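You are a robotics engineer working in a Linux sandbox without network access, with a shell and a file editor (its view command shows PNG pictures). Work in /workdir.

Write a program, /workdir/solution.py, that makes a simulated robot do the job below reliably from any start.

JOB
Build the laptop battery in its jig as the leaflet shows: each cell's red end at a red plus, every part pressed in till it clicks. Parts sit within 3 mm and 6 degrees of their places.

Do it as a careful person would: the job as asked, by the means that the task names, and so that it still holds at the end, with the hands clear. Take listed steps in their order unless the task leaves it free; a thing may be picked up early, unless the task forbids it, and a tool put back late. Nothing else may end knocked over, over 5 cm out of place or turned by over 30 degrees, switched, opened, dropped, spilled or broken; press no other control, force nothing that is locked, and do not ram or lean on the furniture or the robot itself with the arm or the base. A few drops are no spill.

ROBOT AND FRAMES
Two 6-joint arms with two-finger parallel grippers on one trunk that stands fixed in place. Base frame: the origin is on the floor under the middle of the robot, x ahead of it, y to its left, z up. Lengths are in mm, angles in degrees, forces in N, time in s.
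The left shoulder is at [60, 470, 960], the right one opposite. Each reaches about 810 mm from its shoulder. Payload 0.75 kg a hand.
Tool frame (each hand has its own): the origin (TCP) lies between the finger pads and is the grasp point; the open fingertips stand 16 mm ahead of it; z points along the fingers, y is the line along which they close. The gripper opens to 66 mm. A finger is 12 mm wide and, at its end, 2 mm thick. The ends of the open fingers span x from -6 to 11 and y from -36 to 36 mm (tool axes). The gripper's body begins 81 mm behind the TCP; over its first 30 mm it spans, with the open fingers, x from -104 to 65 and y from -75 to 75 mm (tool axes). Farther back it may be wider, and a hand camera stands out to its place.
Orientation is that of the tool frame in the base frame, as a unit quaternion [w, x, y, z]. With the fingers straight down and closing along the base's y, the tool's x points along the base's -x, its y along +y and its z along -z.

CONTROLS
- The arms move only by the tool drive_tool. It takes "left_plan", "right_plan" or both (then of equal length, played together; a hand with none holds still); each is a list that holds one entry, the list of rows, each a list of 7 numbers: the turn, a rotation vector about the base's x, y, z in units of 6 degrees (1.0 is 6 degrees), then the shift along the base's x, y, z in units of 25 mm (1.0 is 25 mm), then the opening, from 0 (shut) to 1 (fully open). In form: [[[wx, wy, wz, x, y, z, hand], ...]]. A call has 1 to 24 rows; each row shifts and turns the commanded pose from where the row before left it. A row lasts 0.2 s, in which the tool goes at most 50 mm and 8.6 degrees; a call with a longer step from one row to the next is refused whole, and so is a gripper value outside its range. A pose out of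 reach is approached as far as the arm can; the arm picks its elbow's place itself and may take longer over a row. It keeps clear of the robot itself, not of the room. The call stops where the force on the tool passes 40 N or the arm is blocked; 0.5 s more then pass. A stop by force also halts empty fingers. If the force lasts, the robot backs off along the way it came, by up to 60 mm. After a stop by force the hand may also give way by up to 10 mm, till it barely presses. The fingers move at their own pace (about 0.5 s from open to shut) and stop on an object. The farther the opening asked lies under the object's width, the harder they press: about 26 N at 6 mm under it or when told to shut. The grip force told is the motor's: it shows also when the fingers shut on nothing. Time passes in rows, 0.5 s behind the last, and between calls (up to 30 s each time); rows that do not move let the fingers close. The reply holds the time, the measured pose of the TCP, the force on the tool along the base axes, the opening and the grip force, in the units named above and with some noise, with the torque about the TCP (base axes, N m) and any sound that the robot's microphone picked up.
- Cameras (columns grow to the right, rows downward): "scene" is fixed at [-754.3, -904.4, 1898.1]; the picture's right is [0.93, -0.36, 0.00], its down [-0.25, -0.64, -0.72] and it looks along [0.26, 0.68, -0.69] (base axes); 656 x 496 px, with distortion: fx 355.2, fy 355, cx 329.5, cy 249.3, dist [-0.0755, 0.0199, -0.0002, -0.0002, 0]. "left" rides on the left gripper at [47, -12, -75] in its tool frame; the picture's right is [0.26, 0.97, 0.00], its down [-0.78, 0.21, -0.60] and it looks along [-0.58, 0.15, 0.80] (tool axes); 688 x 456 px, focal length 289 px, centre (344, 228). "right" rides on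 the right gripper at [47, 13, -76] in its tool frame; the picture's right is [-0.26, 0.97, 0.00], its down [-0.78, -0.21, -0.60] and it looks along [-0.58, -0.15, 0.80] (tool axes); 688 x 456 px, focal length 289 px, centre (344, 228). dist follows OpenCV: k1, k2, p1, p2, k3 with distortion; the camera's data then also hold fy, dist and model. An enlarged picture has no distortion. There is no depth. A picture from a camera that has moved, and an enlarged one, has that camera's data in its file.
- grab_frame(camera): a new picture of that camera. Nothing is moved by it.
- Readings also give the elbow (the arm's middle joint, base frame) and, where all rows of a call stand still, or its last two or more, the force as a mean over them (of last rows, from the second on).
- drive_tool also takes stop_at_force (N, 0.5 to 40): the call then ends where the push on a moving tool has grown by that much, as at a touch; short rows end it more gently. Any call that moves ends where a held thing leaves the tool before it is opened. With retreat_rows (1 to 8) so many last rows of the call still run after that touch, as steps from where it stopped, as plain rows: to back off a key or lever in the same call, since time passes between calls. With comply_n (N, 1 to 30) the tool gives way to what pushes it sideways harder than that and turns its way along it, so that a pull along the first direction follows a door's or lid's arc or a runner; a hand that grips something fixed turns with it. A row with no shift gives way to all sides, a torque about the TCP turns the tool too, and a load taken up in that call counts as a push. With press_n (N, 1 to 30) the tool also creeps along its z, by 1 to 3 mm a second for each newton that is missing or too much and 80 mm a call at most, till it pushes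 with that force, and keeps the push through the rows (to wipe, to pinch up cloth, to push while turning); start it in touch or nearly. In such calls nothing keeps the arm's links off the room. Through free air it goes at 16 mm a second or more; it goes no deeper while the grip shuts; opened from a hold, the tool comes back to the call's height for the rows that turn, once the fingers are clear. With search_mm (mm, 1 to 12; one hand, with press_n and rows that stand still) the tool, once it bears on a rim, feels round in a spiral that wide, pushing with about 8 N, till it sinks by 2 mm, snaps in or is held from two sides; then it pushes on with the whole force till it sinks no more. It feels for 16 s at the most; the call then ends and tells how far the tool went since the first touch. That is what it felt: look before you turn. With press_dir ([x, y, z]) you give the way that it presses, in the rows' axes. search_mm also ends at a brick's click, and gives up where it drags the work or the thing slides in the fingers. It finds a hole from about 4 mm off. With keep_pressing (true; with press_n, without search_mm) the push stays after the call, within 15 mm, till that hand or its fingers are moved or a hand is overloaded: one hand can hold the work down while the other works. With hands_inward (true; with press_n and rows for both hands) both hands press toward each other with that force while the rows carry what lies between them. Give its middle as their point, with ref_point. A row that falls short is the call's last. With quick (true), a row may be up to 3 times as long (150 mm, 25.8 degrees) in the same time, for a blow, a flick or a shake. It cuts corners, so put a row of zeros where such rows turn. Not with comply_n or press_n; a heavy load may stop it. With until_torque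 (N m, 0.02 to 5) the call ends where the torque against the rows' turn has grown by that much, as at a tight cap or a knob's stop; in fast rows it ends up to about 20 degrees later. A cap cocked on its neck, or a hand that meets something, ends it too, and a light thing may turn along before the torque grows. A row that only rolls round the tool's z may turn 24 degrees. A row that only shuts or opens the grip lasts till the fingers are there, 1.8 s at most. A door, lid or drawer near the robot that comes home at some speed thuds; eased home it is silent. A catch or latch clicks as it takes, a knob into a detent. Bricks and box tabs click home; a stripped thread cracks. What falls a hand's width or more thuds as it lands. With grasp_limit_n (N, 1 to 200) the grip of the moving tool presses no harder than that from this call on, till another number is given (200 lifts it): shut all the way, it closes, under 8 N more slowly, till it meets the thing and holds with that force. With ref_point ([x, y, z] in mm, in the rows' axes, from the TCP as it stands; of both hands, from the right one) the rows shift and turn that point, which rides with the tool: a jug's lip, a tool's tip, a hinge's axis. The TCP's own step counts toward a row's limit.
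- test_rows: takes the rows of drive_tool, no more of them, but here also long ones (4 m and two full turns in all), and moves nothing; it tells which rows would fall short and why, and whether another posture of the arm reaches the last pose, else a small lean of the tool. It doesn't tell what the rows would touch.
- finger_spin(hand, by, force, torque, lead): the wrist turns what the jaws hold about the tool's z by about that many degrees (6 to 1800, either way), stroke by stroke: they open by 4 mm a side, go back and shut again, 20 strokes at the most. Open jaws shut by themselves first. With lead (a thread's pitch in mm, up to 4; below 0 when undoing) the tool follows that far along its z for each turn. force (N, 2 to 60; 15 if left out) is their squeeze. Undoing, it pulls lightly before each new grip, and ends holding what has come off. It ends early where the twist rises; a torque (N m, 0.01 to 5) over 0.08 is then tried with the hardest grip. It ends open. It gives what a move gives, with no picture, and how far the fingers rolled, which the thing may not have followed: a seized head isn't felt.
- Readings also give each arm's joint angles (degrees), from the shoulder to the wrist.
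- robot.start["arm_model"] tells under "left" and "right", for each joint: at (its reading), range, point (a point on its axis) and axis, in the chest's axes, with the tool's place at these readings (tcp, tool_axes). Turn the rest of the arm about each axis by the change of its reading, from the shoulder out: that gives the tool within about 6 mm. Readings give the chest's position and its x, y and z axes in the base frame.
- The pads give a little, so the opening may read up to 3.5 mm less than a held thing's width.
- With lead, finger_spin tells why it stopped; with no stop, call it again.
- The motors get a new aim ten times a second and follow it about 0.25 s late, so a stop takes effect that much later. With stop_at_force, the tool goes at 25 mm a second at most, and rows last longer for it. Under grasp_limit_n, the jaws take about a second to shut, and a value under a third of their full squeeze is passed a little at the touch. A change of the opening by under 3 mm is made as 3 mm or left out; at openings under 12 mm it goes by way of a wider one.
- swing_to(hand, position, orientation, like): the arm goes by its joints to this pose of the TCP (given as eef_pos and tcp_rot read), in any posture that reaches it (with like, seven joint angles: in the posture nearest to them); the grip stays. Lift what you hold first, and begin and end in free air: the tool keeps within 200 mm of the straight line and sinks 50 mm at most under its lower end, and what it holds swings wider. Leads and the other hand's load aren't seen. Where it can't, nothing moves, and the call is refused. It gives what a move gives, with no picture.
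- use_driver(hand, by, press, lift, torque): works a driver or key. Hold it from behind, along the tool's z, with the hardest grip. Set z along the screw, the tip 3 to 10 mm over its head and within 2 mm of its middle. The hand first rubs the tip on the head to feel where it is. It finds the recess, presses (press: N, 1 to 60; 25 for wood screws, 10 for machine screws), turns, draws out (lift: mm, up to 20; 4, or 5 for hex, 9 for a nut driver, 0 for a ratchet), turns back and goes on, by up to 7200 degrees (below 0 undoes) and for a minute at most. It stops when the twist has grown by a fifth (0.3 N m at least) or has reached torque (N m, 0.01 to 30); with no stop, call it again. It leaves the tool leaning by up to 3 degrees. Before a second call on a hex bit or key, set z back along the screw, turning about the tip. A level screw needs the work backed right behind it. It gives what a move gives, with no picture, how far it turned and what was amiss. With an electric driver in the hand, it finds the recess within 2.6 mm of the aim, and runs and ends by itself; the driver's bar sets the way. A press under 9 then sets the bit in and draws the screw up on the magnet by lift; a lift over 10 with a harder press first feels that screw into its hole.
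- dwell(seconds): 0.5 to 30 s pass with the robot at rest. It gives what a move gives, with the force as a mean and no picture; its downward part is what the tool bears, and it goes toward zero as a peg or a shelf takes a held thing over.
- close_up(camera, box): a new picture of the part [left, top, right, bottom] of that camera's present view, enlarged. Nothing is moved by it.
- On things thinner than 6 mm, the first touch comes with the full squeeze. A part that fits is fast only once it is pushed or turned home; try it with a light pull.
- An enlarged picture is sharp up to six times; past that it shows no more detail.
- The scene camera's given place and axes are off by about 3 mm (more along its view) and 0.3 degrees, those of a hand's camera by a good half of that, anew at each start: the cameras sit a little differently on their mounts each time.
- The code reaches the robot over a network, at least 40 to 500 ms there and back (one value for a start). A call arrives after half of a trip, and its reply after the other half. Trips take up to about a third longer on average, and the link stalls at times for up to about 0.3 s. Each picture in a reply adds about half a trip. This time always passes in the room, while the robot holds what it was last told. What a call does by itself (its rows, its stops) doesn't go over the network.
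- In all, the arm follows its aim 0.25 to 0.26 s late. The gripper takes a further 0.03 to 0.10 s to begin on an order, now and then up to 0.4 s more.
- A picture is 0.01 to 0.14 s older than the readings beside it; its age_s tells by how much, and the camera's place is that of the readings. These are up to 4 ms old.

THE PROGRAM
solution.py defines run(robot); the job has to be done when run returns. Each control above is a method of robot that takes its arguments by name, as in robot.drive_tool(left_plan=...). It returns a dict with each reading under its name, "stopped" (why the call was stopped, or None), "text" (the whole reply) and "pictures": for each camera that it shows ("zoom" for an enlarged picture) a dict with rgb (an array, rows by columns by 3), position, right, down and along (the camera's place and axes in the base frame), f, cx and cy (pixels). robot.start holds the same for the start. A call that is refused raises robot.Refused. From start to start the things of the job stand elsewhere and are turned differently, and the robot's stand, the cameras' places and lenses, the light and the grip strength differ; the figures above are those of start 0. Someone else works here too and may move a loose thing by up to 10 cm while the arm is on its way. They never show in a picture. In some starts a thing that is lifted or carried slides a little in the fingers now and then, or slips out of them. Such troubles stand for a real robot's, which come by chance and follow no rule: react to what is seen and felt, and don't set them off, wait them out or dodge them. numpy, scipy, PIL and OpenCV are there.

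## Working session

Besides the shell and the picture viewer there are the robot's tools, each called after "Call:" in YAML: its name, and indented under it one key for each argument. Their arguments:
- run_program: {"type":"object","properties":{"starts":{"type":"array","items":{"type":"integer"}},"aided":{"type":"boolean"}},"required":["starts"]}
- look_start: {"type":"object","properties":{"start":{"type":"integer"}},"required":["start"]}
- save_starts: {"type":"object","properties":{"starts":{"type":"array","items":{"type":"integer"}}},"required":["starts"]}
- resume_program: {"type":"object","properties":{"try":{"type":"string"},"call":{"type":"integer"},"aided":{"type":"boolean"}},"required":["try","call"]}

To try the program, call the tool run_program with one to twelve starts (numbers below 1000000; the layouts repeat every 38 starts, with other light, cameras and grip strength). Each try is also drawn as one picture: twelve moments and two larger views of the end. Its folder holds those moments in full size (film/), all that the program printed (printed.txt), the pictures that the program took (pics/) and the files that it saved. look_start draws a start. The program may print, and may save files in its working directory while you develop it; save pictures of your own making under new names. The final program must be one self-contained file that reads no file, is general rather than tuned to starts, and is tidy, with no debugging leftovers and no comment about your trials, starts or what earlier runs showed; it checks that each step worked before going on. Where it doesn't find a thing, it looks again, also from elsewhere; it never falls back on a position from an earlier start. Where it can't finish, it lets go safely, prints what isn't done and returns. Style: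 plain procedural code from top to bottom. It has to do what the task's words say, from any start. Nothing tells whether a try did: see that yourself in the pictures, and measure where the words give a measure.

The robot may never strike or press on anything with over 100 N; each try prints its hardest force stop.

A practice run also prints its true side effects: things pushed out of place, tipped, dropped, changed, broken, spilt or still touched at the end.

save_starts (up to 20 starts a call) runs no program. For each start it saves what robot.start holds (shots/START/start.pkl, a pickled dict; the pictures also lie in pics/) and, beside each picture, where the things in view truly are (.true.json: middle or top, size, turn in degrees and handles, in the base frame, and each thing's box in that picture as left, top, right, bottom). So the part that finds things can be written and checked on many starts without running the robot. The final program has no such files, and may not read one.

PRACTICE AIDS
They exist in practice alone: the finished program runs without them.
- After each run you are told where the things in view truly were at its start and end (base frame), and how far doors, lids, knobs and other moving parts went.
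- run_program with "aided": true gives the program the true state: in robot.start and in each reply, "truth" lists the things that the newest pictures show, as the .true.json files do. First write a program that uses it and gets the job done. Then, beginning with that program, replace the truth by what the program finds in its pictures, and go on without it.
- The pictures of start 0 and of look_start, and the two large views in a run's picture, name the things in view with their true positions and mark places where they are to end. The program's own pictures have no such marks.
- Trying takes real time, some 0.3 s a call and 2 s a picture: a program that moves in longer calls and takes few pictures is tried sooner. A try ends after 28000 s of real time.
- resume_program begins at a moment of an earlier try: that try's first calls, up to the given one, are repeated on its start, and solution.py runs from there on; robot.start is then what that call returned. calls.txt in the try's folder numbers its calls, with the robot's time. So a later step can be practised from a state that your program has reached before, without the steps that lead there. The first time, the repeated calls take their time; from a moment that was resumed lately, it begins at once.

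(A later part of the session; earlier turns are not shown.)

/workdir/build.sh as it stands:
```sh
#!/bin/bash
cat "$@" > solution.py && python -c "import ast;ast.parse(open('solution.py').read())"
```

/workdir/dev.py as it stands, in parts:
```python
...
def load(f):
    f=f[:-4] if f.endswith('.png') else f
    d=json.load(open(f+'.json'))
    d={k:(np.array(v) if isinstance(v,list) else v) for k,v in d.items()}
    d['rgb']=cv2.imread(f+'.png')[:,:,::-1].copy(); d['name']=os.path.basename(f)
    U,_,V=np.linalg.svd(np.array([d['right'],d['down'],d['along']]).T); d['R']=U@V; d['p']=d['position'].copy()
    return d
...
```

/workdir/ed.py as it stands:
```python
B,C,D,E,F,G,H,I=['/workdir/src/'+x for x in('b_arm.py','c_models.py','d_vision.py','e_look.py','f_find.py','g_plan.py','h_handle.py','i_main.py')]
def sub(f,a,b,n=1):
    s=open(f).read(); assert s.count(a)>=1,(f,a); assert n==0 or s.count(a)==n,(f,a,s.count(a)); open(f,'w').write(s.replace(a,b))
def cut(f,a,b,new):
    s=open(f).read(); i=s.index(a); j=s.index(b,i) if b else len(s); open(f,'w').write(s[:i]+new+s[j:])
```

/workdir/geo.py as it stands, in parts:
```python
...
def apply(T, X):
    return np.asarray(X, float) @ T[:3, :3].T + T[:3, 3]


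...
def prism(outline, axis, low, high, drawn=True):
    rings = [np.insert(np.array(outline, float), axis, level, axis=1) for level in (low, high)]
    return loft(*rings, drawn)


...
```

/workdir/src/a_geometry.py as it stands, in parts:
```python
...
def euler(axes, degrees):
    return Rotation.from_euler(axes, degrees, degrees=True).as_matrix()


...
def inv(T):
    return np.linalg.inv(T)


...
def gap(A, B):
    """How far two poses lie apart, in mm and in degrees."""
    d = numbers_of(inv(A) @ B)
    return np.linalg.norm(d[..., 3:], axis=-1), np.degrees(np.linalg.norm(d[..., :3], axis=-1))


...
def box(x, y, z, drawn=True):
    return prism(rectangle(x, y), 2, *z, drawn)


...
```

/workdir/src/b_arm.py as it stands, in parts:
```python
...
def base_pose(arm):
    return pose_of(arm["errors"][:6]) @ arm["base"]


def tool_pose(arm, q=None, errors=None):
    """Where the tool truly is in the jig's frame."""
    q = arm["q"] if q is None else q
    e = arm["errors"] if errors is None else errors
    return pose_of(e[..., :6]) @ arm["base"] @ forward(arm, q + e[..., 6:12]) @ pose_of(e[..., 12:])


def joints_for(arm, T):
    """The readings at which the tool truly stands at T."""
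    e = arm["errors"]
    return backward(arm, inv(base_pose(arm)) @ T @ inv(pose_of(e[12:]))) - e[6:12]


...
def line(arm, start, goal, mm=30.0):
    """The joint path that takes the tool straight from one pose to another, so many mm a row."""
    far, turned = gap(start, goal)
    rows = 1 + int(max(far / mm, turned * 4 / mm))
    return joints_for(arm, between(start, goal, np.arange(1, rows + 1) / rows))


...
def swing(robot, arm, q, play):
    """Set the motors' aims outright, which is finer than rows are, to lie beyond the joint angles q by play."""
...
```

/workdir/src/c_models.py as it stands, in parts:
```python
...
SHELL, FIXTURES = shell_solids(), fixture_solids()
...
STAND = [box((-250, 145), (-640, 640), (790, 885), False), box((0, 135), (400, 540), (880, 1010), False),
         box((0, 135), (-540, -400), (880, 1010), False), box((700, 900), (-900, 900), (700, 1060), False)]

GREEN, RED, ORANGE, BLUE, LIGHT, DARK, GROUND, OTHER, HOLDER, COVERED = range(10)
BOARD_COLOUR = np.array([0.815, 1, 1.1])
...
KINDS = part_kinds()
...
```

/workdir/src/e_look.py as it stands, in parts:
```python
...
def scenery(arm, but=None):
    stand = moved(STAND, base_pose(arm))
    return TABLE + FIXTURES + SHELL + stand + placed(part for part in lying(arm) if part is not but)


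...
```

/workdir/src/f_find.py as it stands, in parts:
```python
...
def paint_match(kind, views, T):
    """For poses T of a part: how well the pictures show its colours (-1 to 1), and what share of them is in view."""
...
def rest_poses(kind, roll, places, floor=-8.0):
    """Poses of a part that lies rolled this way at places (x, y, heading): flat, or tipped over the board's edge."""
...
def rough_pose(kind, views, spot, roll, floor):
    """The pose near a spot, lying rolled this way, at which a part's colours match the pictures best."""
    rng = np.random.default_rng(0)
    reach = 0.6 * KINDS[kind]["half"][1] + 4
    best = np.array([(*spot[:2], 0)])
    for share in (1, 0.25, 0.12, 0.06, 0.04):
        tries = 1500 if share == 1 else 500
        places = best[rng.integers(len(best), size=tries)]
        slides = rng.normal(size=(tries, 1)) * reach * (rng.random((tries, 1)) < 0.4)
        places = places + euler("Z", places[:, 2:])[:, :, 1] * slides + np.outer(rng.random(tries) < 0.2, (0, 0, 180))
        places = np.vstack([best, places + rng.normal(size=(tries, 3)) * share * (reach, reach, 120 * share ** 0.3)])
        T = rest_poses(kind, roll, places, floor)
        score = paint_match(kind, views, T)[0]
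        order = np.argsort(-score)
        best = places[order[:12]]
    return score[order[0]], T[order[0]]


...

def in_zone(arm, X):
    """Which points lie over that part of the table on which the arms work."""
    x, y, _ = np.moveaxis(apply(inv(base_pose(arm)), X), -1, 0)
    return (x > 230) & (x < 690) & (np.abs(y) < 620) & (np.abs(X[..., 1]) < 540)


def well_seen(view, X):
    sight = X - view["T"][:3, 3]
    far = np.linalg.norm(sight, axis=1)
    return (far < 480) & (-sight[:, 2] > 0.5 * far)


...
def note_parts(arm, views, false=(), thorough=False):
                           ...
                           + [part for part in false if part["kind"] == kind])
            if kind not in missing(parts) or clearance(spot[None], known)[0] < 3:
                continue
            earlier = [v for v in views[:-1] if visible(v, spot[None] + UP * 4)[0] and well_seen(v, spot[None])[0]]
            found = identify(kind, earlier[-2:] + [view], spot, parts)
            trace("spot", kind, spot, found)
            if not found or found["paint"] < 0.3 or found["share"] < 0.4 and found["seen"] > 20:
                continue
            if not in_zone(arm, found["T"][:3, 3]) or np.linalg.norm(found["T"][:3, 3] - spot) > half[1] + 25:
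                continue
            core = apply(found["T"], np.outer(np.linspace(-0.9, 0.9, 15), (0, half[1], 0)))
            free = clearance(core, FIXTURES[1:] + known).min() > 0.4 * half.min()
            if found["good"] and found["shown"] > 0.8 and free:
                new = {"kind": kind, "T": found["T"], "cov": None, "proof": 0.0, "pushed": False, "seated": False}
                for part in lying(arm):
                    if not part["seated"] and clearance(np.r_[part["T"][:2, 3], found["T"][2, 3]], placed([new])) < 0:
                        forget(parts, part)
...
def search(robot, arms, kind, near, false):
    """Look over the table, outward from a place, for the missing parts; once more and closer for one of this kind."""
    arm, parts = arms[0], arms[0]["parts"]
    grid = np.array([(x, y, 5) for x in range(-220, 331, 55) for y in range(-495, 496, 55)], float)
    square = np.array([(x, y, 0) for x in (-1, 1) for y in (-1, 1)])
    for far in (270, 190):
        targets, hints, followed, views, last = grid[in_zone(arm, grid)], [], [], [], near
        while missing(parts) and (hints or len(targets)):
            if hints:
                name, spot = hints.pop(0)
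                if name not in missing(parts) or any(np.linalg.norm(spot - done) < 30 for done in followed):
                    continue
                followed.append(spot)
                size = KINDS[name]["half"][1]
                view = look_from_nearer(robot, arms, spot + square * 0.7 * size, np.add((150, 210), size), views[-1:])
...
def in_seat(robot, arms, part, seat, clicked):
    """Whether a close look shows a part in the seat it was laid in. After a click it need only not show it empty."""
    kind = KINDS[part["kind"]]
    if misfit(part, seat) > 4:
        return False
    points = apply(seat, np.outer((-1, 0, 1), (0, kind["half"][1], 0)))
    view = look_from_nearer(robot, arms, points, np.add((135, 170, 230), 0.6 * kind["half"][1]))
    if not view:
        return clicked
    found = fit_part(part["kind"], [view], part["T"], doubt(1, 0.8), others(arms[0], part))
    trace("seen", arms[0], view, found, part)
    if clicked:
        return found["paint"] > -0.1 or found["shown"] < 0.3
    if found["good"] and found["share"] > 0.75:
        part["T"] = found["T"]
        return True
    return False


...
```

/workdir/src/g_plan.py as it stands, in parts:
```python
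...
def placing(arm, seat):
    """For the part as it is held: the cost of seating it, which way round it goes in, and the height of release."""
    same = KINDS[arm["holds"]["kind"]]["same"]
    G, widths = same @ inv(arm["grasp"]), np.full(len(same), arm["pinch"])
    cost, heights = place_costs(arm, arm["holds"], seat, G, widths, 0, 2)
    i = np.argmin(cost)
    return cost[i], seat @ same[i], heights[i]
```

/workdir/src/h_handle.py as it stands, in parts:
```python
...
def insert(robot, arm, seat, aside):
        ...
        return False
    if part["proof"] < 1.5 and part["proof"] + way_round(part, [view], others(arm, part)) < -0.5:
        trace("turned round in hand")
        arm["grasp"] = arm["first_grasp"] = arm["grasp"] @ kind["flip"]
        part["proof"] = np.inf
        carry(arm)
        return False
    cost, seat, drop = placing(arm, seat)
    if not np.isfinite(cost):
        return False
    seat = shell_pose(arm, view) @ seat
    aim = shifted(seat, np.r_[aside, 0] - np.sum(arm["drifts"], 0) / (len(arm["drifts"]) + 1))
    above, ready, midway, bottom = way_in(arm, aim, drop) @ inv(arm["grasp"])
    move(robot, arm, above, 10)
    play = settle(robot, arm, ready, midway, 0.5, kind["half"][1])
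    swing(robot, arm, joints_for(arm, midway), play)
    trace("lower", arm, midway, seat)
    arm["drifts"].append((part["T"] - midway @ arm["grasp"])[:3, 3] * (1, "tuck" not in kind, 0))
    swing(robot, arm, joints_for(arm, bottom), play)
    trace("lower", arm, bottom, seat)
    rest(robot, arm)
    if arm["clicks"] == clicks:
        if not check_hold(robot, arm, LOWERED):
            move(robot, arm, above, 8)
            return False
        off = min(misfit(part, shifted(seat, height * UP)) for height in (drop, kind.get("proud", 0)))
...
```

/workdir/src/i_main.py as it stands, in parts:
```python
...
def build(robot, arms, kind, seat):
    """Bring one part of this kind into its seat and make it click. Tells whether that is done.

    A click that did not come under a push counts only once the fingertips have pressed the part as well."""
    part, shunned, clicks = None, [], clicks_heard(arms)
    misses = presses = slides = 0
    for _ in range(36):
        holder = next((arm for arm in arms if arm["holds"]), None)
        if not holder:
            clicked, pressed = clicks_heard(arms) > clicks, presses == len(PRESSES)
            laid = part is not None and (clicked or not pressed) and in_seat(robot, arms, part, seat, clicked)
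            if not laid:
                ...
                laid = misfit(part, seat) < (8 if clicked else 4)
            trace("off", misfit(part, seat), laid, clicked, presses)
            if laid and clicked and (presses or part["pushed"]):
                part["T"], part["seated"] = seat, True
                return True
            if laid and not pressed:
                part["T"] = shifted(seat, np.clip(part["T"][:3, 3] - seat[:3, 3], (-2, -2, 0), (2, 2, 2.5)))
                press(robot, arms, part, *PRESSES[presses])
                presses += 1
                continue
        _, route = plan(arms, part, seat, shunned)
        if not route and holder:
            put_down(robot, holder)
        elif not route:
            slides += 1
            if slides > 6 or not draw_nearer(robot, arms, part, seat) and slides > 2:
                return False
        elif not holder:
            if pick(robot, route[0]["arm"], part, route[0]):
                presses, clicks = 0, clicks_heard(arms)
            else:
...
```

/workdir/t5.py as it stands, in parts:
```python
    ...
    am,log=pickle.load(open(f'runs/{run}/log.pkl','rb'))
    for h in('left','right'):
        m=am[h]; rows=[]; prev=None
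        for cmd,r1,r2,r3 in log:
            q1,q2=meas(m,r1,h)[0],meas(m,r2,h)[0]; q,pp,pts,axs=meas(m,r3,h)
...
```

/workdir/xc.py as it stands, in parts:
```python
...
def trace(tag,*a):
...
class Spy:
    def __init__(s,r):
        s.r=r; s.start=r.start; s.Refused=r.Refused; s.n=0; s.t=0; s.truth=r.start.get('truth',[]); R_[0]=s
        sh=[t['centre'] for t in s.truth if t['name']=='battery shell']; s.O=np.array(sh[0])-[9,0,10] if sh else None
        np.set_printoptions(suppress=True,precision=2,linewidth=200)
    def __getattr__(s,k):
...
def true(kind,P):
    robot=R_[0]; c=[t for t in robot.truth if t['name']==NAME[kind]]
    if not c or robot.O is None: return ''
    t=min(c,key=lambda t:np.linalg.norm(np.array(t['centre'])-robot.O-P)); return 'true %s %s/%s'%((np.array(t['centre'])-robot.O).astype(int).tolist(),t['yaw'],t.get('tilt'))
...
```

```bash
cd /workdir && cat > /tmp/e3.py <<'EOF'
from ed import *
cut(F,'''    rng = np.random.default_rng(0)
    reach = 0.6''','''        order = np.argsort(-score)
        best = places''','''    rng, half = np.random.default_rng(0), KINDS[kind]["half"]
    size, best = np.array([max(half[0], half[2]) + 4, half[1], 0]), np.array([(*spot[:2], 0)])
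    for share, tries in ((0.6, 1500), (0.25, 500), (0.12, 500), (0.06, 500), (0.04, 500)):
        places = best[rng.integers(len(best), size=tries)]
        places[:, 2] += rng.normal(size=tries) * 500 * share ** 1.5 + 180 * (rng.random(tries) < 0.2)
        steps = rng.normal(size=(tries, 3)) * size * (share, 1, 1)
        steps[:, 1] *= np.where(rng.random(tries) < 0.4, 0.6, share)
        places = np.vstack([best, places + (euler("Z", places[:, 2:]) @ steps[..., None])[..., 0]])
        T = rest_poses(kind, roll, places, floor)
        score = paint_match(kind, views, T)[0] - (np.linalg.norm(places[:, :2] - spot[:2], axis=1) > half[1] + 20)
''')
EOF
PYTHONPATH=/workdir python /tmp/e3.py; sed -n '/^def rough_pose/,/^def fit_part/p' src/f_find.py; ls runs/*/log.pkl | wc -l; grep -nE "PLAN|off |turned|=====|lower|!!|TRAVEL|put down" runs/046_start31/trace.txt | head -70 | cut -c1-230
```

```text
def rough_pose(kind, views, spot, roll, floor):
    """The pose near a spot, lying rolled this way, at which a part's colours match the pictures best."""
    rng, half = np.random.default_rng(0), KINDS[kind]["half"]
    size, best = np.array([max(half[0], half[2]) + 4, half[1], 0]), np.array([(*spot[:2], 0)])
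    for share, tries in ((0.6, 1500), (0.25, 500), (0.12, 500), (0.06, 500), (0.04, 500)):
        places = best[rng.integers(len(best), size=tries)]
        places[:, 2] += rng.normal(size=tries) * 500 * share ** 1.5 + 180 * (rng.random(tries) < 0.2)
        steps = rng.normal(size=(tries, 3)) * size * (share, 1, 1)
        steps[:, 1] *= np.where(rng.random(tries) < 0.4, 0.6, share)
        places = np.vstack([best, places + (euler("Z", places[:, 2:]) @ steps[..., None])[..., 0]])
        T = rest_poses(kind, roll, places, floor)
        score = paint_match(kind, views, T)[0] - (np.linalg.norm(places[:, :2] - spot[:2], axis=1) > half[1] + 20)
        order = np.argsort(-score)
        best = places[order[:12]]
    return score[order[0]], T[order[0]]


def fit_part(kind, views, T, cov, beside=(), tries=600):
31
133:132 off 226.36525617009787 False False 0
134:132 PLAN controller [  45.05 -225.09    8.67] 0.5 r w5 tip[0, 1, 3] a[0.0, -0.3, -1.0]
142:150 PLAN controller [  46.64 -225.32   41.32] 0.9 r w5 tip[0, 1, 2] a[0.0, -0.3, -1.0]
150:167      lower want [ 2.86 -2.25  3.99] is [ 3.08 -0.14  0.17  0.16 -1.51  5.22] F [-12.2 -10.6   2.5]
151:168      lower want [-0.  -0.5 -1.5] is [ 0.43 -0.24 -0.13  1.27 -0.54  1.58] F [-12.3 -12.4   4. ]
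156:172   !! ['heard: snap'] None right [21.89 -1.62 14.67] [5.2 3.  9.6]
160:178 off 0.09410803478405363 True True 0
161:178 ========= controller [21.4  0.  12. ] cpu 35 t 421.0
168:182 off 361.0070367823694 False False 0
169:182 PLAN connector [ -56.63 -343.86   -2.57] 5.2 r w17 tip[-3, -8, 0] a[-1.0, 0.3, 0.0] | l w11 tip[0, 12, 5] a[0.0, -0.5, -0.9] @[-62, 112, 65]
177:197 PLAN connector [ -56.22 -329.54   35.31] 5.0 r w17 tip[-3, -9, 0] a[-1.0, 0.3, 0.0] | l w11 tip[0, 12, 5] a[0.0, -0.5, -0.9] @[-62, 112, 65]
186:216 taker off [ 0.1  -0.15 -0.81]
187:216 taker off [ 0.1  -0.15 -0.81]
188:216 taker off [ 0.1  -0.15 -0.81]
191:223 PLAN connector [-63.28 110.6   64.43] 0.7 l w11 tip[0, 13, 5] a[-0.0, -0.5, -0.9]
199:240      lower want [0. 0. 9.] is [ 0.15 -0.09  0.05  0.14  0.17  9.15] F [-10.4   8.    3.8]
200:241      lower want [ 0.   0.  -1.5] is [-0.12 -0.08  0.06  0.58 -0.31  1.81] F [-11.9   9.6   5.8]
207:246   !! ['heard: snap'] None left [37.59 12.35 16.96] [-9.8  7.2 13.1]
211:257 off 0.13099067288028118 True True 0
212:257 ========= connector [36.7  0.  11.5] cpu 42 t 578.6
219:261 off 144.22336020662092 False False 0
220:261 PLAN plate [ -40.34 -175.11    9.37] 0.1 r w4 tip[0, 10, 1] a[0.0, -0.0, -1.0]
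227:275 PLAN plate [ -40.35 -174.93   38.95] 0.0 r w4 tip[0, 9, 2] a[0.0, -0.0, -1.0]
233:286      lower want [-0.  0.  9.] is [ 0.2  -0.02  0.28  0.14  0.5   8.77] F [0.  1.  3.8]
234:287      lower want [-0.   0.  -1.5] is [ 0.32 -0.12  0.2   0.27  0.22  1.03] F [1.2 1.7 6.7]
239:291   !! ['heard: snap'] None right [-13.53 -35.55  14.41] [ 1.2  1.7 11.1]
243:297 off 0.16667442038780475 True True 0
244:297 ========= plate [ -4.5 -35.5  12. ] cpu 47 t 636.9
251:301 off 263.19961980638084 False False 0
252:301 PLAN plate [ -39.91 -225.1     8.58] 0.5 r w4 tip[0, 7, 2] a[-0.0, -0.5, -0.9]
259:315 PLAN plate [ -41.04 -225.73   37.38] 0.2 r w4 tip[0, 7, 2] a[0.0, -0.5, -0.9]
267:332      lower want [0. 0. 9.] is [-0.25  0.23 -0.1  -0.52 -0.73  8.72] F [-0.8 -1.3  3.6]
268:333      lower want [ 0.   0.  -1.5] is [-0.16 -0.07  0.07  0.05 -0.08  0.86] F [-3.7 -5.   5.1]
273:337   !! ['heard: snap'] None right [-11.04  35.18  14.31] [ 1.3  6.  10.3]
277:347 off 0.16974845721003015 True True 0
278:347 ========= plate [-4.5 35.5 12. ] cpu 53 t 728.5
285:351 off 252.00467906542414 False False 0
286:351 PLAN cell [  0.05 180.76   8.85] 3.5 l w18 tip[0, 13, 0] a[0.0, -0.5, -0.9]
293:366 PLAN cell [ -1.58 179.87  36.3 ] 2.7 l w18 tip[0, 14, 1] a[-0.0, -0.5, -0.9]
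300:380      lower want [-3.53  2.35 13.98] is [-3.78 -0.01 -0.01  0.46  1.94 14.93] F [-10.2  11.7   2.5]
301:381      lower want [0.  0.5 6. ] is [-0.29  0.02  0.09  0.35  0.85  6.18] F [-10.7  14.5   2.6]
307:392 off 0.6515441554624121 True False 0
314:405   !! ['heard: snap'] None right [  7.36 -71.12  22.03] [-1.5 -1.3 14.4]
318:410 off 0.39295856915286304 True True 1
319:410 ========= cell [  6.5 -71.   12. ] cpu 64 t 838.4
326:419 off 185.91752093381376 False False 0
327:419 PLAN cell [ 50.11 180.65   8.56] 2.6 l w18 tip[0, 13, -1] a[0.0, -0.3, -1.0]
333:431 PLAN cell [ 50.21 181.7   35.32] 2.3 l w18 tip[0, 12, -1] a[-0.0, -0.3, -1.0]
339:441      lower want [-3.53  2.35 13.98] is [-3.81  0.02  0.26 -0.61  1.43 14.84] F [-9.  12.   1.2]
340:442      lower want [-0.   0.5  7. ] is [ 0.1  -0.18  0.15  0.24  0.72  7.71] F [-10.7  13.8   1.4]
346:453 off 1.4777217095454493 True False 0
353:466   !! ['heard: snap'] None right [ 6.05  1.11 21.91] [-5.2 -5.4 15.4]
357:471 off 1.4572811691764918 True True 1
358:471 ========= cell [ 6.5  0.  12. ] cpu 77 t 961.5
365:480 off 208.04325073559062 False False 0
366:480 PLAN cell [-57.46 223.     8.92] 1.7 l w18 tip[0, 20, -1] a[0.0, -0.0, -1.0]
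373:495 PLAN cell [-58.29 222.19  36.65] 1.1 l w18 tip[0, 20, -1] a[0.0, -0.0, -1.0]
380:509      lower want [ 3.53 -2.35 13.98] is [ 3.79 -0.   -0.11  0.45 -1.21 14.39] F [ 16.  -16.2  -3.8]
381:510      lower want [-0.  -0.5  3. ] is [ 0.09 -0.21  0.02  0.22 -0.3   2.82] F [ 13.8 -15.7  -4.9]
387:517 off 0.4979750624514654 True False 0
395:529   !! ['heard: snap'] None left [ 7.09 71.43 21.01] [-4.2  4.4 18.2]
399:534 off 0.33941562368532446 True True 1
400:534 ========= cell [ 6.5 71.  12. ] cpu 89 t 1075.3
407:538 off 405.6364474444826 False False 0
408:538 PLAN cell [  0.05 269.34   8.97] 3.1 l w18 tip[0, 13, 0] a[0.0, -0.5, -0.9]
415:552 PLAN cell [  0.46 270.    34.39] 2.2 l w18 tip[0, 13, 2] a[0.0, -0.5, -0.9]
421:563      lower want [-3.53  2.35 13.98] is [-3.69  0.13  0.11 -0.01  1.71 14.05] F [-9.7 11.7  3.1]
422:564      lower want [-0.   0.5  6. ] is [-0.32 -0.1   0.05  0.57  0.45  5.8 ] F [-9.9 13.   1.7]
428:574 off 0.9577814281952876 True False 0
434:590   !! ['heard: snap'] None right [-17.11 -72.13  21.98] [-8.1 -7.6  4.4]
```

```bash
cd /workdir; ls shots | head -50 | tr '\n' ' '
```

```text
Exp 019: plate gripped by faces (width reads 2.9, grip 33 N), seat = (-4.5,+-35.5,12); detent starts 1 mm above seat; 'heard: snap' at ~8 N in-grip push (joint-space via swing_to works in contact). swing_to is Refused when aim out of reach.
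xc.py = experiment harness (Spy robot, say, keep, true, begin).
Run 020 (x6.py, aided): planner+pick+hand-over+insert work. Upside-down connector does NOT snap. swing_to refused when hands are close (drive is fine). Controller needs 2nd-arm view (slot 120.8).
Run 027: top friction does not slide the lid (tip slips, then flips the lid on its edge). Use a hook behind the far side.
0 1 10 11 12 13 14 15 16 17 18 19 2 3 4 5 6 7 8 9 
```

```bash
cd /workdir && ls shots/0 shots/0/pics 2>/dev/null; python - <<'EOF'
import json,glob,numpy as np
for s in range(20):
    fs=glob.glob('/workdir/shots/%d/pics/*scene.true.json'%s)
    if not fs: continue
    d=json.load(open(fs[0])); T=d if isinstance(d,list) else d.get('things',d)
    if s==0: print([ (t['name']) for t in T]); print(T[0])
    o=[(t['name'][:12],t.get('centre') or t.get('top'),t['size'],t.get('yaw')) for t in T if not any(k in t['name'] for k in('cell','plate','controller','connector','lid','jig'))]
    print(s,o)
EOF
tail -30 runs/045_start31/calls.txt | cut -c1-150; wc -l runs/045_start31/calls.txt
```

```text
shots/0:
pics
start.pkl

shots/0/pics:
000_left.json
000_left.png
000_left.true.json
000_right.json
000_right.png
000_right.true.json
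000_scene.json
000_scene.png
000_scene.true.json
['controller board', 'battery connector', 'contact plate', 'contact plate', 'battery cell', 'battery cell', 'battery cell', 'battery cell', 'battery cell', 'battery cell', 'battery lid', 'battery shell', 'battery parts board']
{'name': 'controller board', 'centre': [382.0, -237.0, 750.0], 'size': [120.0, 5.0, 18.0], 'yaw': -52.0, 'tilt': 90, 'foot_top_z': [748.0, 753.0], 'box': [504, 271, 532, 284]}
0 [('battery shel', [477.0, 72.0, 758.0], [234.0, 74.0, 20.0], -90.0), ('battery part', [513.0, 72.0, 748.0], [640.0, 300.0, 16.0], -90.0)]
1 [('battery shel', [427.0, 122.0, 758.0], [234.0, 74.0, 20.0], -90.0), ('battery part', [463.0, 122.0, 748.0], [640.0, 300.0, 16.0], -90.0)]
2 [('battery shel', [377.0, -78.0, 758.0], [234.0, 74.0, 20.0], -90.0), ('battery part', [413.0, -78.0, 748.0], [640.0, 300.0, 16.0], -90.0), ('battery leaf', [770.0, -71.0, 873.0], [420.0, 193.0, 265.0], -91.0)]
3 [('battery shel', [427.0, -128.0, 758.0], [234.0, 74.0, 20.0], -90.0), ('battery part', [463.0, -128.0, 748.0], [640.0, 300.0, 16.0], -90.0)]
4 [('battery shel', [427.0, -128.0, 758.0], [234.0, 74.0, 20.0], -90.0), ('battery part', [463.0, -128.0, 748.0], [640.0, 300.0, 16.0], -90.0)]
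5 [('battery shel', [427.0, -128.0, 758.0], [234.0, 74.0, 20.0], -90.0), ('battery part', [463.0, -128.0, 748.0], [640.0, 300.0, 16.0], -90.0)]
6 [('battery shel', [427.0, -128.0, 758.0], [234.0, 74.0, 20.0], -90.0), ('battery part', [463.0, -128.0, 748.0], [640.0, 300.0, 16.0], -90.0)]
7 [('battery shel', [377.0, 22.0, 758.0], [234.0, 74.0, 20.0], -90.0), ('battery part', [413.0, 22.0, 748.0], [640.0, 300.0, 16.0], -90.0)]
8 [('battery shel', [427.0, 22.0, 758.0], [234.0, 74.0, 20.0], -90.0), ('battery part', [463.0, 22.0, 748.0], [640.0, 300.0, 16.0], -90.0)]
9 [('battery shel', [427.0, -28.0, 758.0], [234.0, 74.0, 20.0], -90.0), ('battery part', [463.0, -28.0, 748.0], [640.0, 300.0, 16.0], -90.0)]
10 [('battery shel', [427.0, -128.0, 758.0], [234.0, 74.0, 20.0], -90.0), ('battery part', [463.0, -128.0, 748.0], [640.0, 300.0, 16.0], -90.0)]
11 [('battery shel', [427.0, 22.0, 758.0], [234.0, 74.0, 20.0], -90.0), ('battery part', [463.0, 22.0, 748.0], [640.0, 300.0, 16.0], -90.0)]
12 [('battery shel', [427.0, -28.0, 758.0], [234.0, 74.0, 20.0], -90.0), ('battery part', [463.0, -28.0, 748.0], [640.0, 300.0, 16.0], -90.0)]
13 [('battery shel', [427.0, -28.0, 758.0], [234.0, 74.0, 20.0], -90.0), ('battery part', [463.0, -28.0, 748.0], [640.0, 300.0, 16.0], -90.0)]
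14 [('battery shel', [377.0, 22.0, 758.0], [234.0, 74.0, 20.0], -90.0), ('battery part', [413.0, 22.0, 748.0], [640.0, 300.0, 16.0], -90.0), ('battery leaf', [727.0, -52.0, 873.0], [420.0, 193.0, 265.0], -94.0)]
15 [('battery shel', [427.0, -28.0, 758.0], [234.0, 74.0, 20.0], -90.0), ('battery part', [463.0, -28.0, 748.0], [640.0, 300.0, 16.0], -90.0)]
16 [('battery shel', [377.0, 72.0, 758.0], [234.0, 74.0, 20.0], -90.0), ('battery part', [413.0, 72.0, 748.0], [640.0, 300.0, 16.0], -90.0)]
17 [('battery shel', [427.0, 22.0, 758.0], [234.0, 74.0, 20.0], -90.0), ('battery part', [463.0, 22.0, 748.0], [640.0, 300.0, 16.0], -90.0)]
18 [('battery shel', [477.0, 22.0, 758.0], [234.0, 74.0, 20.0], -90.0), ('battery part', [513.0, 22.0, 748.0], [640.0, 300.0, 16.0], -90.0)]
19 [('battery shel', [427.0, -28.0, 758.0], [234.0, 74.0, 20.0], -90.0), ('battery part', [463.0, -28.0, 748.0], [640.0, 300.0, 16.0], -90.0)]
276 493.8 s swing_to
277 494.6 s swing_to
278 495.7 s dwell
279 496.5 s swing_to
280 497.3 s swing_to
281 498.4 s dwell
282 499.2 s swing_to
283 500.0 s swing_to
284 500.9 s swing_to
285 501.7 s swing_to
286 502.5 s swing_to
287 503.3 s swing_to
288 504.1 s swing_to
289 504.9 s swing_to
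290 505.7 s swing_to
291 506.4 s swing_to
292 507.3 s swing_to
293 509.1 s drive_tool
294 510.9 s drive_tool
295 513.9 s drive_tool
296 514.0 s grab_frame
297 518.3 s drive_tool
298 518.3 s grab_frame
299 550.2 s drive_tool
300 550.2 s grab_frame
301 583.0 s drive_tool
302 583.1 s grab_frame
303 618.5 s drive_tool
304 623.9 s drive_tool
305 624.7 s drive_tool
305 runs/045_start31/calls.txt
```

```bash
cd /workdir && python - <<'EOF'
import cv2,numpy as np
ims=[cv2.imread('/workdir/shots/%d/pics/000_scene.png'%s)[130:400,330:656] for s in (0,2,3,14,16,18)]
ims=[cv2.resize(i,None,fx=1.4,fy=1.4,interpolation=cv2.INTER_CUBIC) for i in ims]
cv2.imwrite('/tmp/m.png',np.vstack([np.hstack(ims[:3]),np.hstack(ims[3:])]))
EOF
grep -h "leaflet" runs/*/printed.txt | head -3; grep -l leaflet -r runs --include=*.txt --include=*.json | head
```

```text
(no output)
```

View /tmp/m.png

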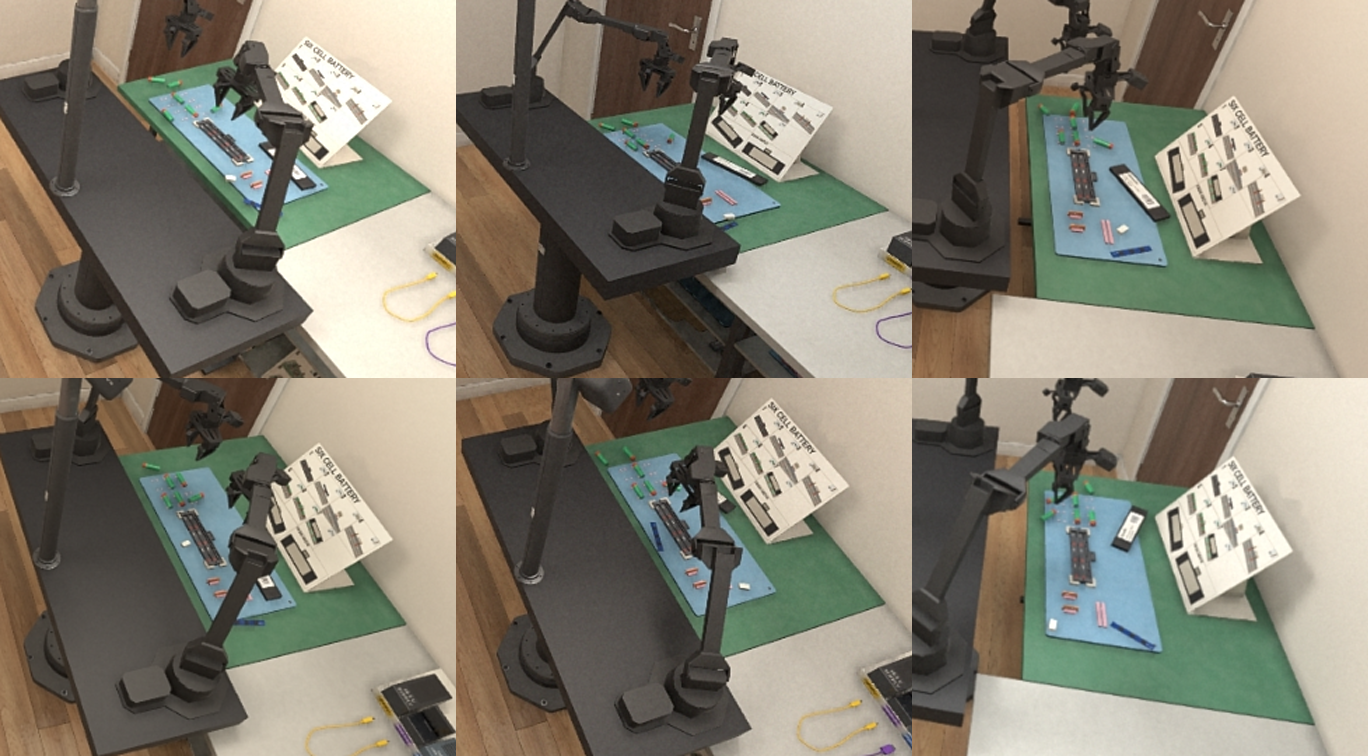

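```bash
cd /workdir && cat > /tmp/lf.py <<'EOF'
import json,glob,numpy as np,cv2
for s in range(20):
    p='/workdir/shots/%d/pics/000_scene'%s
    cam=json.load(open(p+'.json')); T=json.load(open(p+'.true.json')); T=T if isinstance(T,list) else T['things']
    O=np.array([t['centre'] for t in T if t['name']=='battery shell'][0])-[9,0,10]
    R=np.array([cam['right'],cam['down'],cam['along']]); K=np.array([[cam['f'],0,cam['cx']],[0,cam.get('fy',cam['f']),cam['cy']],[0,0,1]])
    x,y=np.meshgrid(np.arange(560,-200,-4.),np.arange(600,-600,-4.),indexing='ij')
    X=(np.stack([x,y,x*0-8],-1)+O-cam['position'])@R.T
    uv=cv2.projectPoints(X.reshape(-1,3),np.zeros(3),np.zeros(3),K,np.array(cam.get('dist',[0]*5),float))[0].reshape(*x.shape,2).astype(np.float32)
    im=cv2.remap(cv2.imread(p+'.png'),uv,None,cv2.INTER_LINEAR)
    r=lambda X:int((560-X)/4); c=lambda Y:int((600-Y)/4)
    cv2.line(im,(c(290),r(255)),(c(-290),r(255)),(0,0,255),1); cv2.line(im,(0,r(700-O[0])),(300,r(700-O[0])),(255,0,0),1)
    cv2.putText(im,str(s),(2,14),0,0.5,(0,255,255)); globals().setdefault('L',[]).append(im)
cv2.imwrite('/tmp/m.png',np.vstack([np.hstack(L[i:i+4]) for i in range(0,20,4)]))
EOF
python /tmp/lf.py
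```

```text
(no output)
```

View /tmp/m.png

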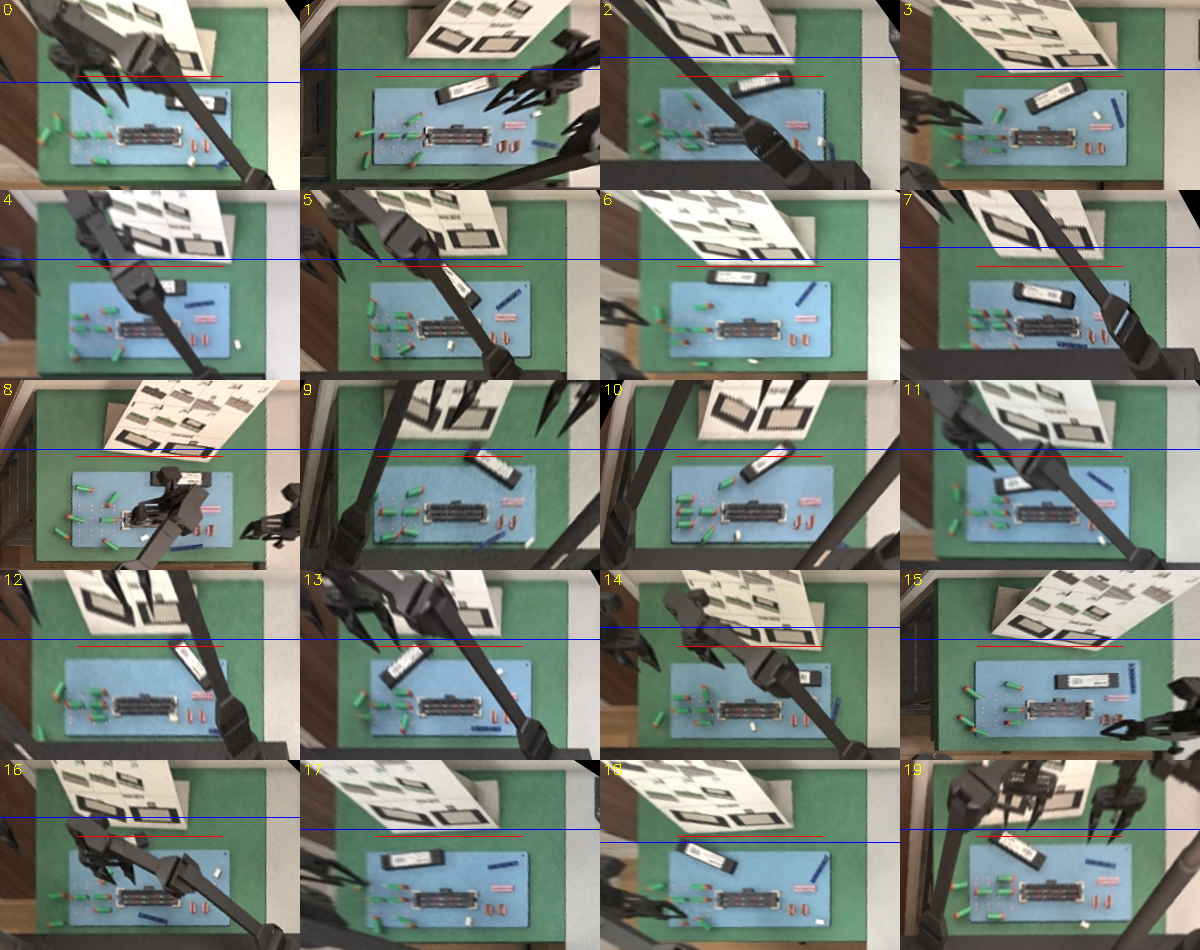

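```bash
cd /workdir && cat > /tmp/e4.py <<'EOF'
from ed import *
sub(C,''',
         box((0, 135), (-540, -400), (880, 1010), False), box((700, 900), (-900, 900), (700, 1060), False)]
''',''',
         box((0, 135), (-540, -400), (880, 1010), False)]
EASEL = [box((282, 520), (-220, 220), (-8, 45), False),
         prism([(270, 45), (405, 257), (520, 257), (520, 45)], 1, -330, 330, False)]
''')
sub(E,'TABLE + FIXTURES + SHELL + stand +','TABLE + FIXTURES + SHELL + EASEL + stand +')
cut(F,'def in_zone','def well_seen','''def in_zone(arm, kind, X):
    """Which points lie over that part of the table on which a part is sought. A cell may have rolled past the easel."""
    x, y, _ = np.moveaxis(apply(inv(base_pose(arm)), X), -1, 0)
    aside = np.abs(X[..., 1])
    return (x > 230) & (x < np.where((kind == "cell") & (aside > 220), 790, 690)) & (np.abs(y) < 620) & (aside < 540)


''')
sub(F,'in_zone(arm, X)\n    return X','in_zone(arm, kind, X)\n    return X')
sub(F,'in_zone(arm, found["T"][:3, 3])','in_zone(arm, kind, found["T"][:3, 3])')
sub(F,'in_zone(arm, grid)','in_zone(arm, kind, grid)')
sub(G,'''    i = np.argmin(cost)
    return cost[i], seat @ same[i], heights[i]''','''    i = np.argmin(cost + gap(tool_pose(arm), seat @ G)[1] / 300)
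    return cost[i], seat @ same[i], heights[i]''')
sub(H,'''    if not np.isfinite(cost):
        return False
    seat = shell_pose''','''    if not np.isfinite(cost) or gap(part["T"], seat)[1] > 60:
        return False
    seat = shell_pose''')
sub(H,'''kind["half"][1])
    swing(robot, arm, joints_for(arm, midway), play)
''','''kind["half"][1])
    if gap(tool_pose(arm), ready)[0] > 5:
        trace("not ready", gap(tool_pose(arm), ready))
        return False
    swing(robot, arm, joints_for(arm, midway), play)
''')
sub(H,'''(part["T"] - midway @ arm["grasp"])[:3, 3] * (1,''','''(part["T"] - midway @ arm["grasp"])[:3, 3].clip(-3, 3) * (1,''')
sub(I,'''                presses += 1
                continue
''','''                presses += 1
                continue
            if laid and part["proof"] < 1.5:
                part["T"] = part["T"] @ KINDS[kind]["flip"]
''')
sub(I,'''    A click that did not come under a push counts only once the fingertips have pressed the part as well."""''','''    A click that did not come under a push counts only once the fingertips have pressed the part as well. A part that
    will not click is put in anew, and the other way round unless its print shows that it lay rightly."""''')
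EOF
PYTHONPATH=/workdir python /tmp/e4.py && ./build.sh src/*.py xc.py && awk 'length>120' src/*.py; sed -n 150,215p runs/045_start31/calls.txt | awk '{printf "%s:%s ", $1,$4}'
```

```text
150:drive_tool 151:swing_to 152:swing_to 153:dwell 154:swing_to 155:swing_to 156:dwell 157:swing_to 158:swing_to 159:dwell 160:swing_to 161:swing_to 162:dwell 163:swing_to 164:swing_to 165:dwell 166:grab_frame 167:swing_to 168:swing_to 169:swing_to 170:swing_to 171:swing_to 172:swing_to 173:drive_tool 174:drive_tool 175:drive_tool 176:drive_tool 177:drive_tool 178:drive_tool 179:drive_tool 180:drive_tool 181:drive_tool 182:grab_frame 183:drive_tool 184:drive_tool 185:grab_frame 186:swing_to 187:swing_to 188:dwell 189:swing_to 190:swing_to 191:dwell 192:swing_to 193:swing_to 194:dwell 195:swing_to 196:swing_to 197:dwell 198:swing_to 199:swing_to 200:swing_to 201:swing_to 202:swing_to 203:swing_to 204:swing_to 205:swing_to 206:swing_to 207:drive_tool 208:drive_tool 209:drive_tool 210:grab_frame 211:drive_tool 212:drive_tool 213:grab_frame 214:swing_to 215:swing_to 
```

Call:
resume_program:
  try: "045_start31"
  call: 181

```text
start 31: the program crashed; ended at 396 s after 0 calls; force stops 0; side effects: none; picture: runs/047_start31/film.png
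truly, at the start (base frame, mm): controller board middle [513.0, -253.0, 757.0], turned -90.0 degrees; battery connector middle [412.0, -372.0, 745.0], turned -78.0 degrees; contact plate middle [428.0, -203.0, 757.0], turned -90.0 degrees; battery cell middle [400.0, 341.0, 749.0], turned -173.0 degrees; battery cell middle [468.0, 242.0, 757.0], turned 90.0 degrees; battery cell middle [539.0, 331.0, 749.0], turned -162.0 degrees; battery cell middle [410.0, 195.0, 757.0], turned 180.0 degrees; battery cell middle [468.0, 152.0, 757.0], turned -90.0 degrees; battery cell middle [518.0, 152.0, 757.0], turned -90.0 degrees; battery lid middle [644.0, -175.0, 755.0], turned -124.0 degrees; battery shell middle [477.0, -28.0, 758.0], turned -90.0 degrees; battery parts board middle [513.0, -28.0, 748.0], turned -90.0 degrees
truly, at the end (base frame, mm): controller board middle [490.0, -28.0, 760.0], turned 90.0 degrees; battery connector middle [412.0, -372.0, 745.0], turned -78.0 degrees; contact plate middle [428.0, -203.0, 757.0], turned -90.0 degrees; battery cell middle [400.0, 341.0, 749.0], turned -173.0 degrees; battery cell middle [468.0, 242.0, 757.0], turned 90.0 degrees; battery cell middle [539.0, 331.0, 749.0], turned -162.0 degrees; battery cell middle [410.0, 195.0, 757.0], turned 180.0 degrees; battery cell middle [468.0, 152.0, 757.0], turned -90.0 degrees; battery cell middle [518.0, 152.0, 757.0], turned -90.0 degrees; battery lid middle [644.0, -175.0, 755.0], turned -124.0 degrees; battery shell middle [477.0, -28.0, 758.0], turned -90.0 degrees; battery parts board middle [513.0, -28.0, 748.0], turned -90.0 degrees; battery leaflet middle [870.0, -69.0, 873.0], turned -91.0 degrees
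Traceback (most recent call last):
  File "solution.py", line 2084, in run
    run_(Spy(robot))
    ~~~~^^^^^^^^^^^^
  File "solution.py", line 2004, in run
    work(robot, arms, steps)
    ~~~~^^^^^^^^^^^^^^^^^^^^
  File "solution.py", line 1989, in work
    measure_mount(arm, robot.start["pictures"][arm["hand"]])
                       ~~~~~~~~~~~~~~~~~~~~~~~^^^^^^^^^^^^^
KeyError: 'right'
```

```bash
cd /workdir && python - <<'EOF'
s=open('xc.py').read()
s=s.replace("        np.set_printoptions(suppress","        for h in('left','right'):\n            if h not in s.start['pictures']: s.start['pictures'][h]=r.grab_frame(camera=h)['pictures'][h]\n        np.set_printoptions(suppress")
open('xc.py','w').write(s)
EOF
./build.sh src/*.py xc.py
```

```text
(no output)
```

Call:
resume_program:
  try: "045_start31"
  call: 181

```text
start 31: the program ran to its end; ended at 2329 s after 975 calls; force stops 0; side effects: none; picture: runs/048_start31/film.png
truly, at the start (base frame, mm): controller board middle [513.0, -253.0, 757.0], turned -90.0 degrees; battery connector middle [412.0, -372.0, 745.0], turned -78.0 degrees; contact plate middle [428.0, -203.0, 757.0], turned -90.0 degrees; battery cell middle [400.0, 341.0, 749.0], turned -173.0 degrees; battery cell middle [468.0, 242.0, 757.0], turned 90.0 degrees; battery cell middle [539.0, 331.0, 749.0], turned -162.0 degrees; battery cell middle [410.0, 195.0, 757.0], turned 180.0 degrees; battery cell middle [468.0, 152.0, 757.0], turned -90.0 degrees; battery cell middle [518.0, 152.0, 757.0], turned -90.0 degrees; battery lid middle [644.0, -175.0, 755.0], turned -124.0 degrees; battery shell middle [477.0, -28.0, 758.0], turned -90.0 degrees; battery parts board middle [513.0, -28.0, 748.0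], turned -90.0 degrees
truly, at the end (base frame, mm): controller board middle [491.0, -27.0, 760.0], turned -90.0 degrees; battery connector middle [505.0, -27.0, 760.0], turned 90.0 degrees; contact plate middle [464.0, 8.0, 760.0], turned 90.0 degrees; battery cell middle [453.0, 44.0, 760.0], turned -90.0 degrees; battery cell middle [453.0, -27.0, 760.0], turned -90.0 degrees; battery cell middle [475.0, 44.0, 760.0], turned -90.0 degrees; battery cell middle [475.0, -27.0, 760.0], turned -90.0 degrees; battery lid middle [468.0, -27.0, 767.0], turned -90.0 degrees
The battery is built.
```

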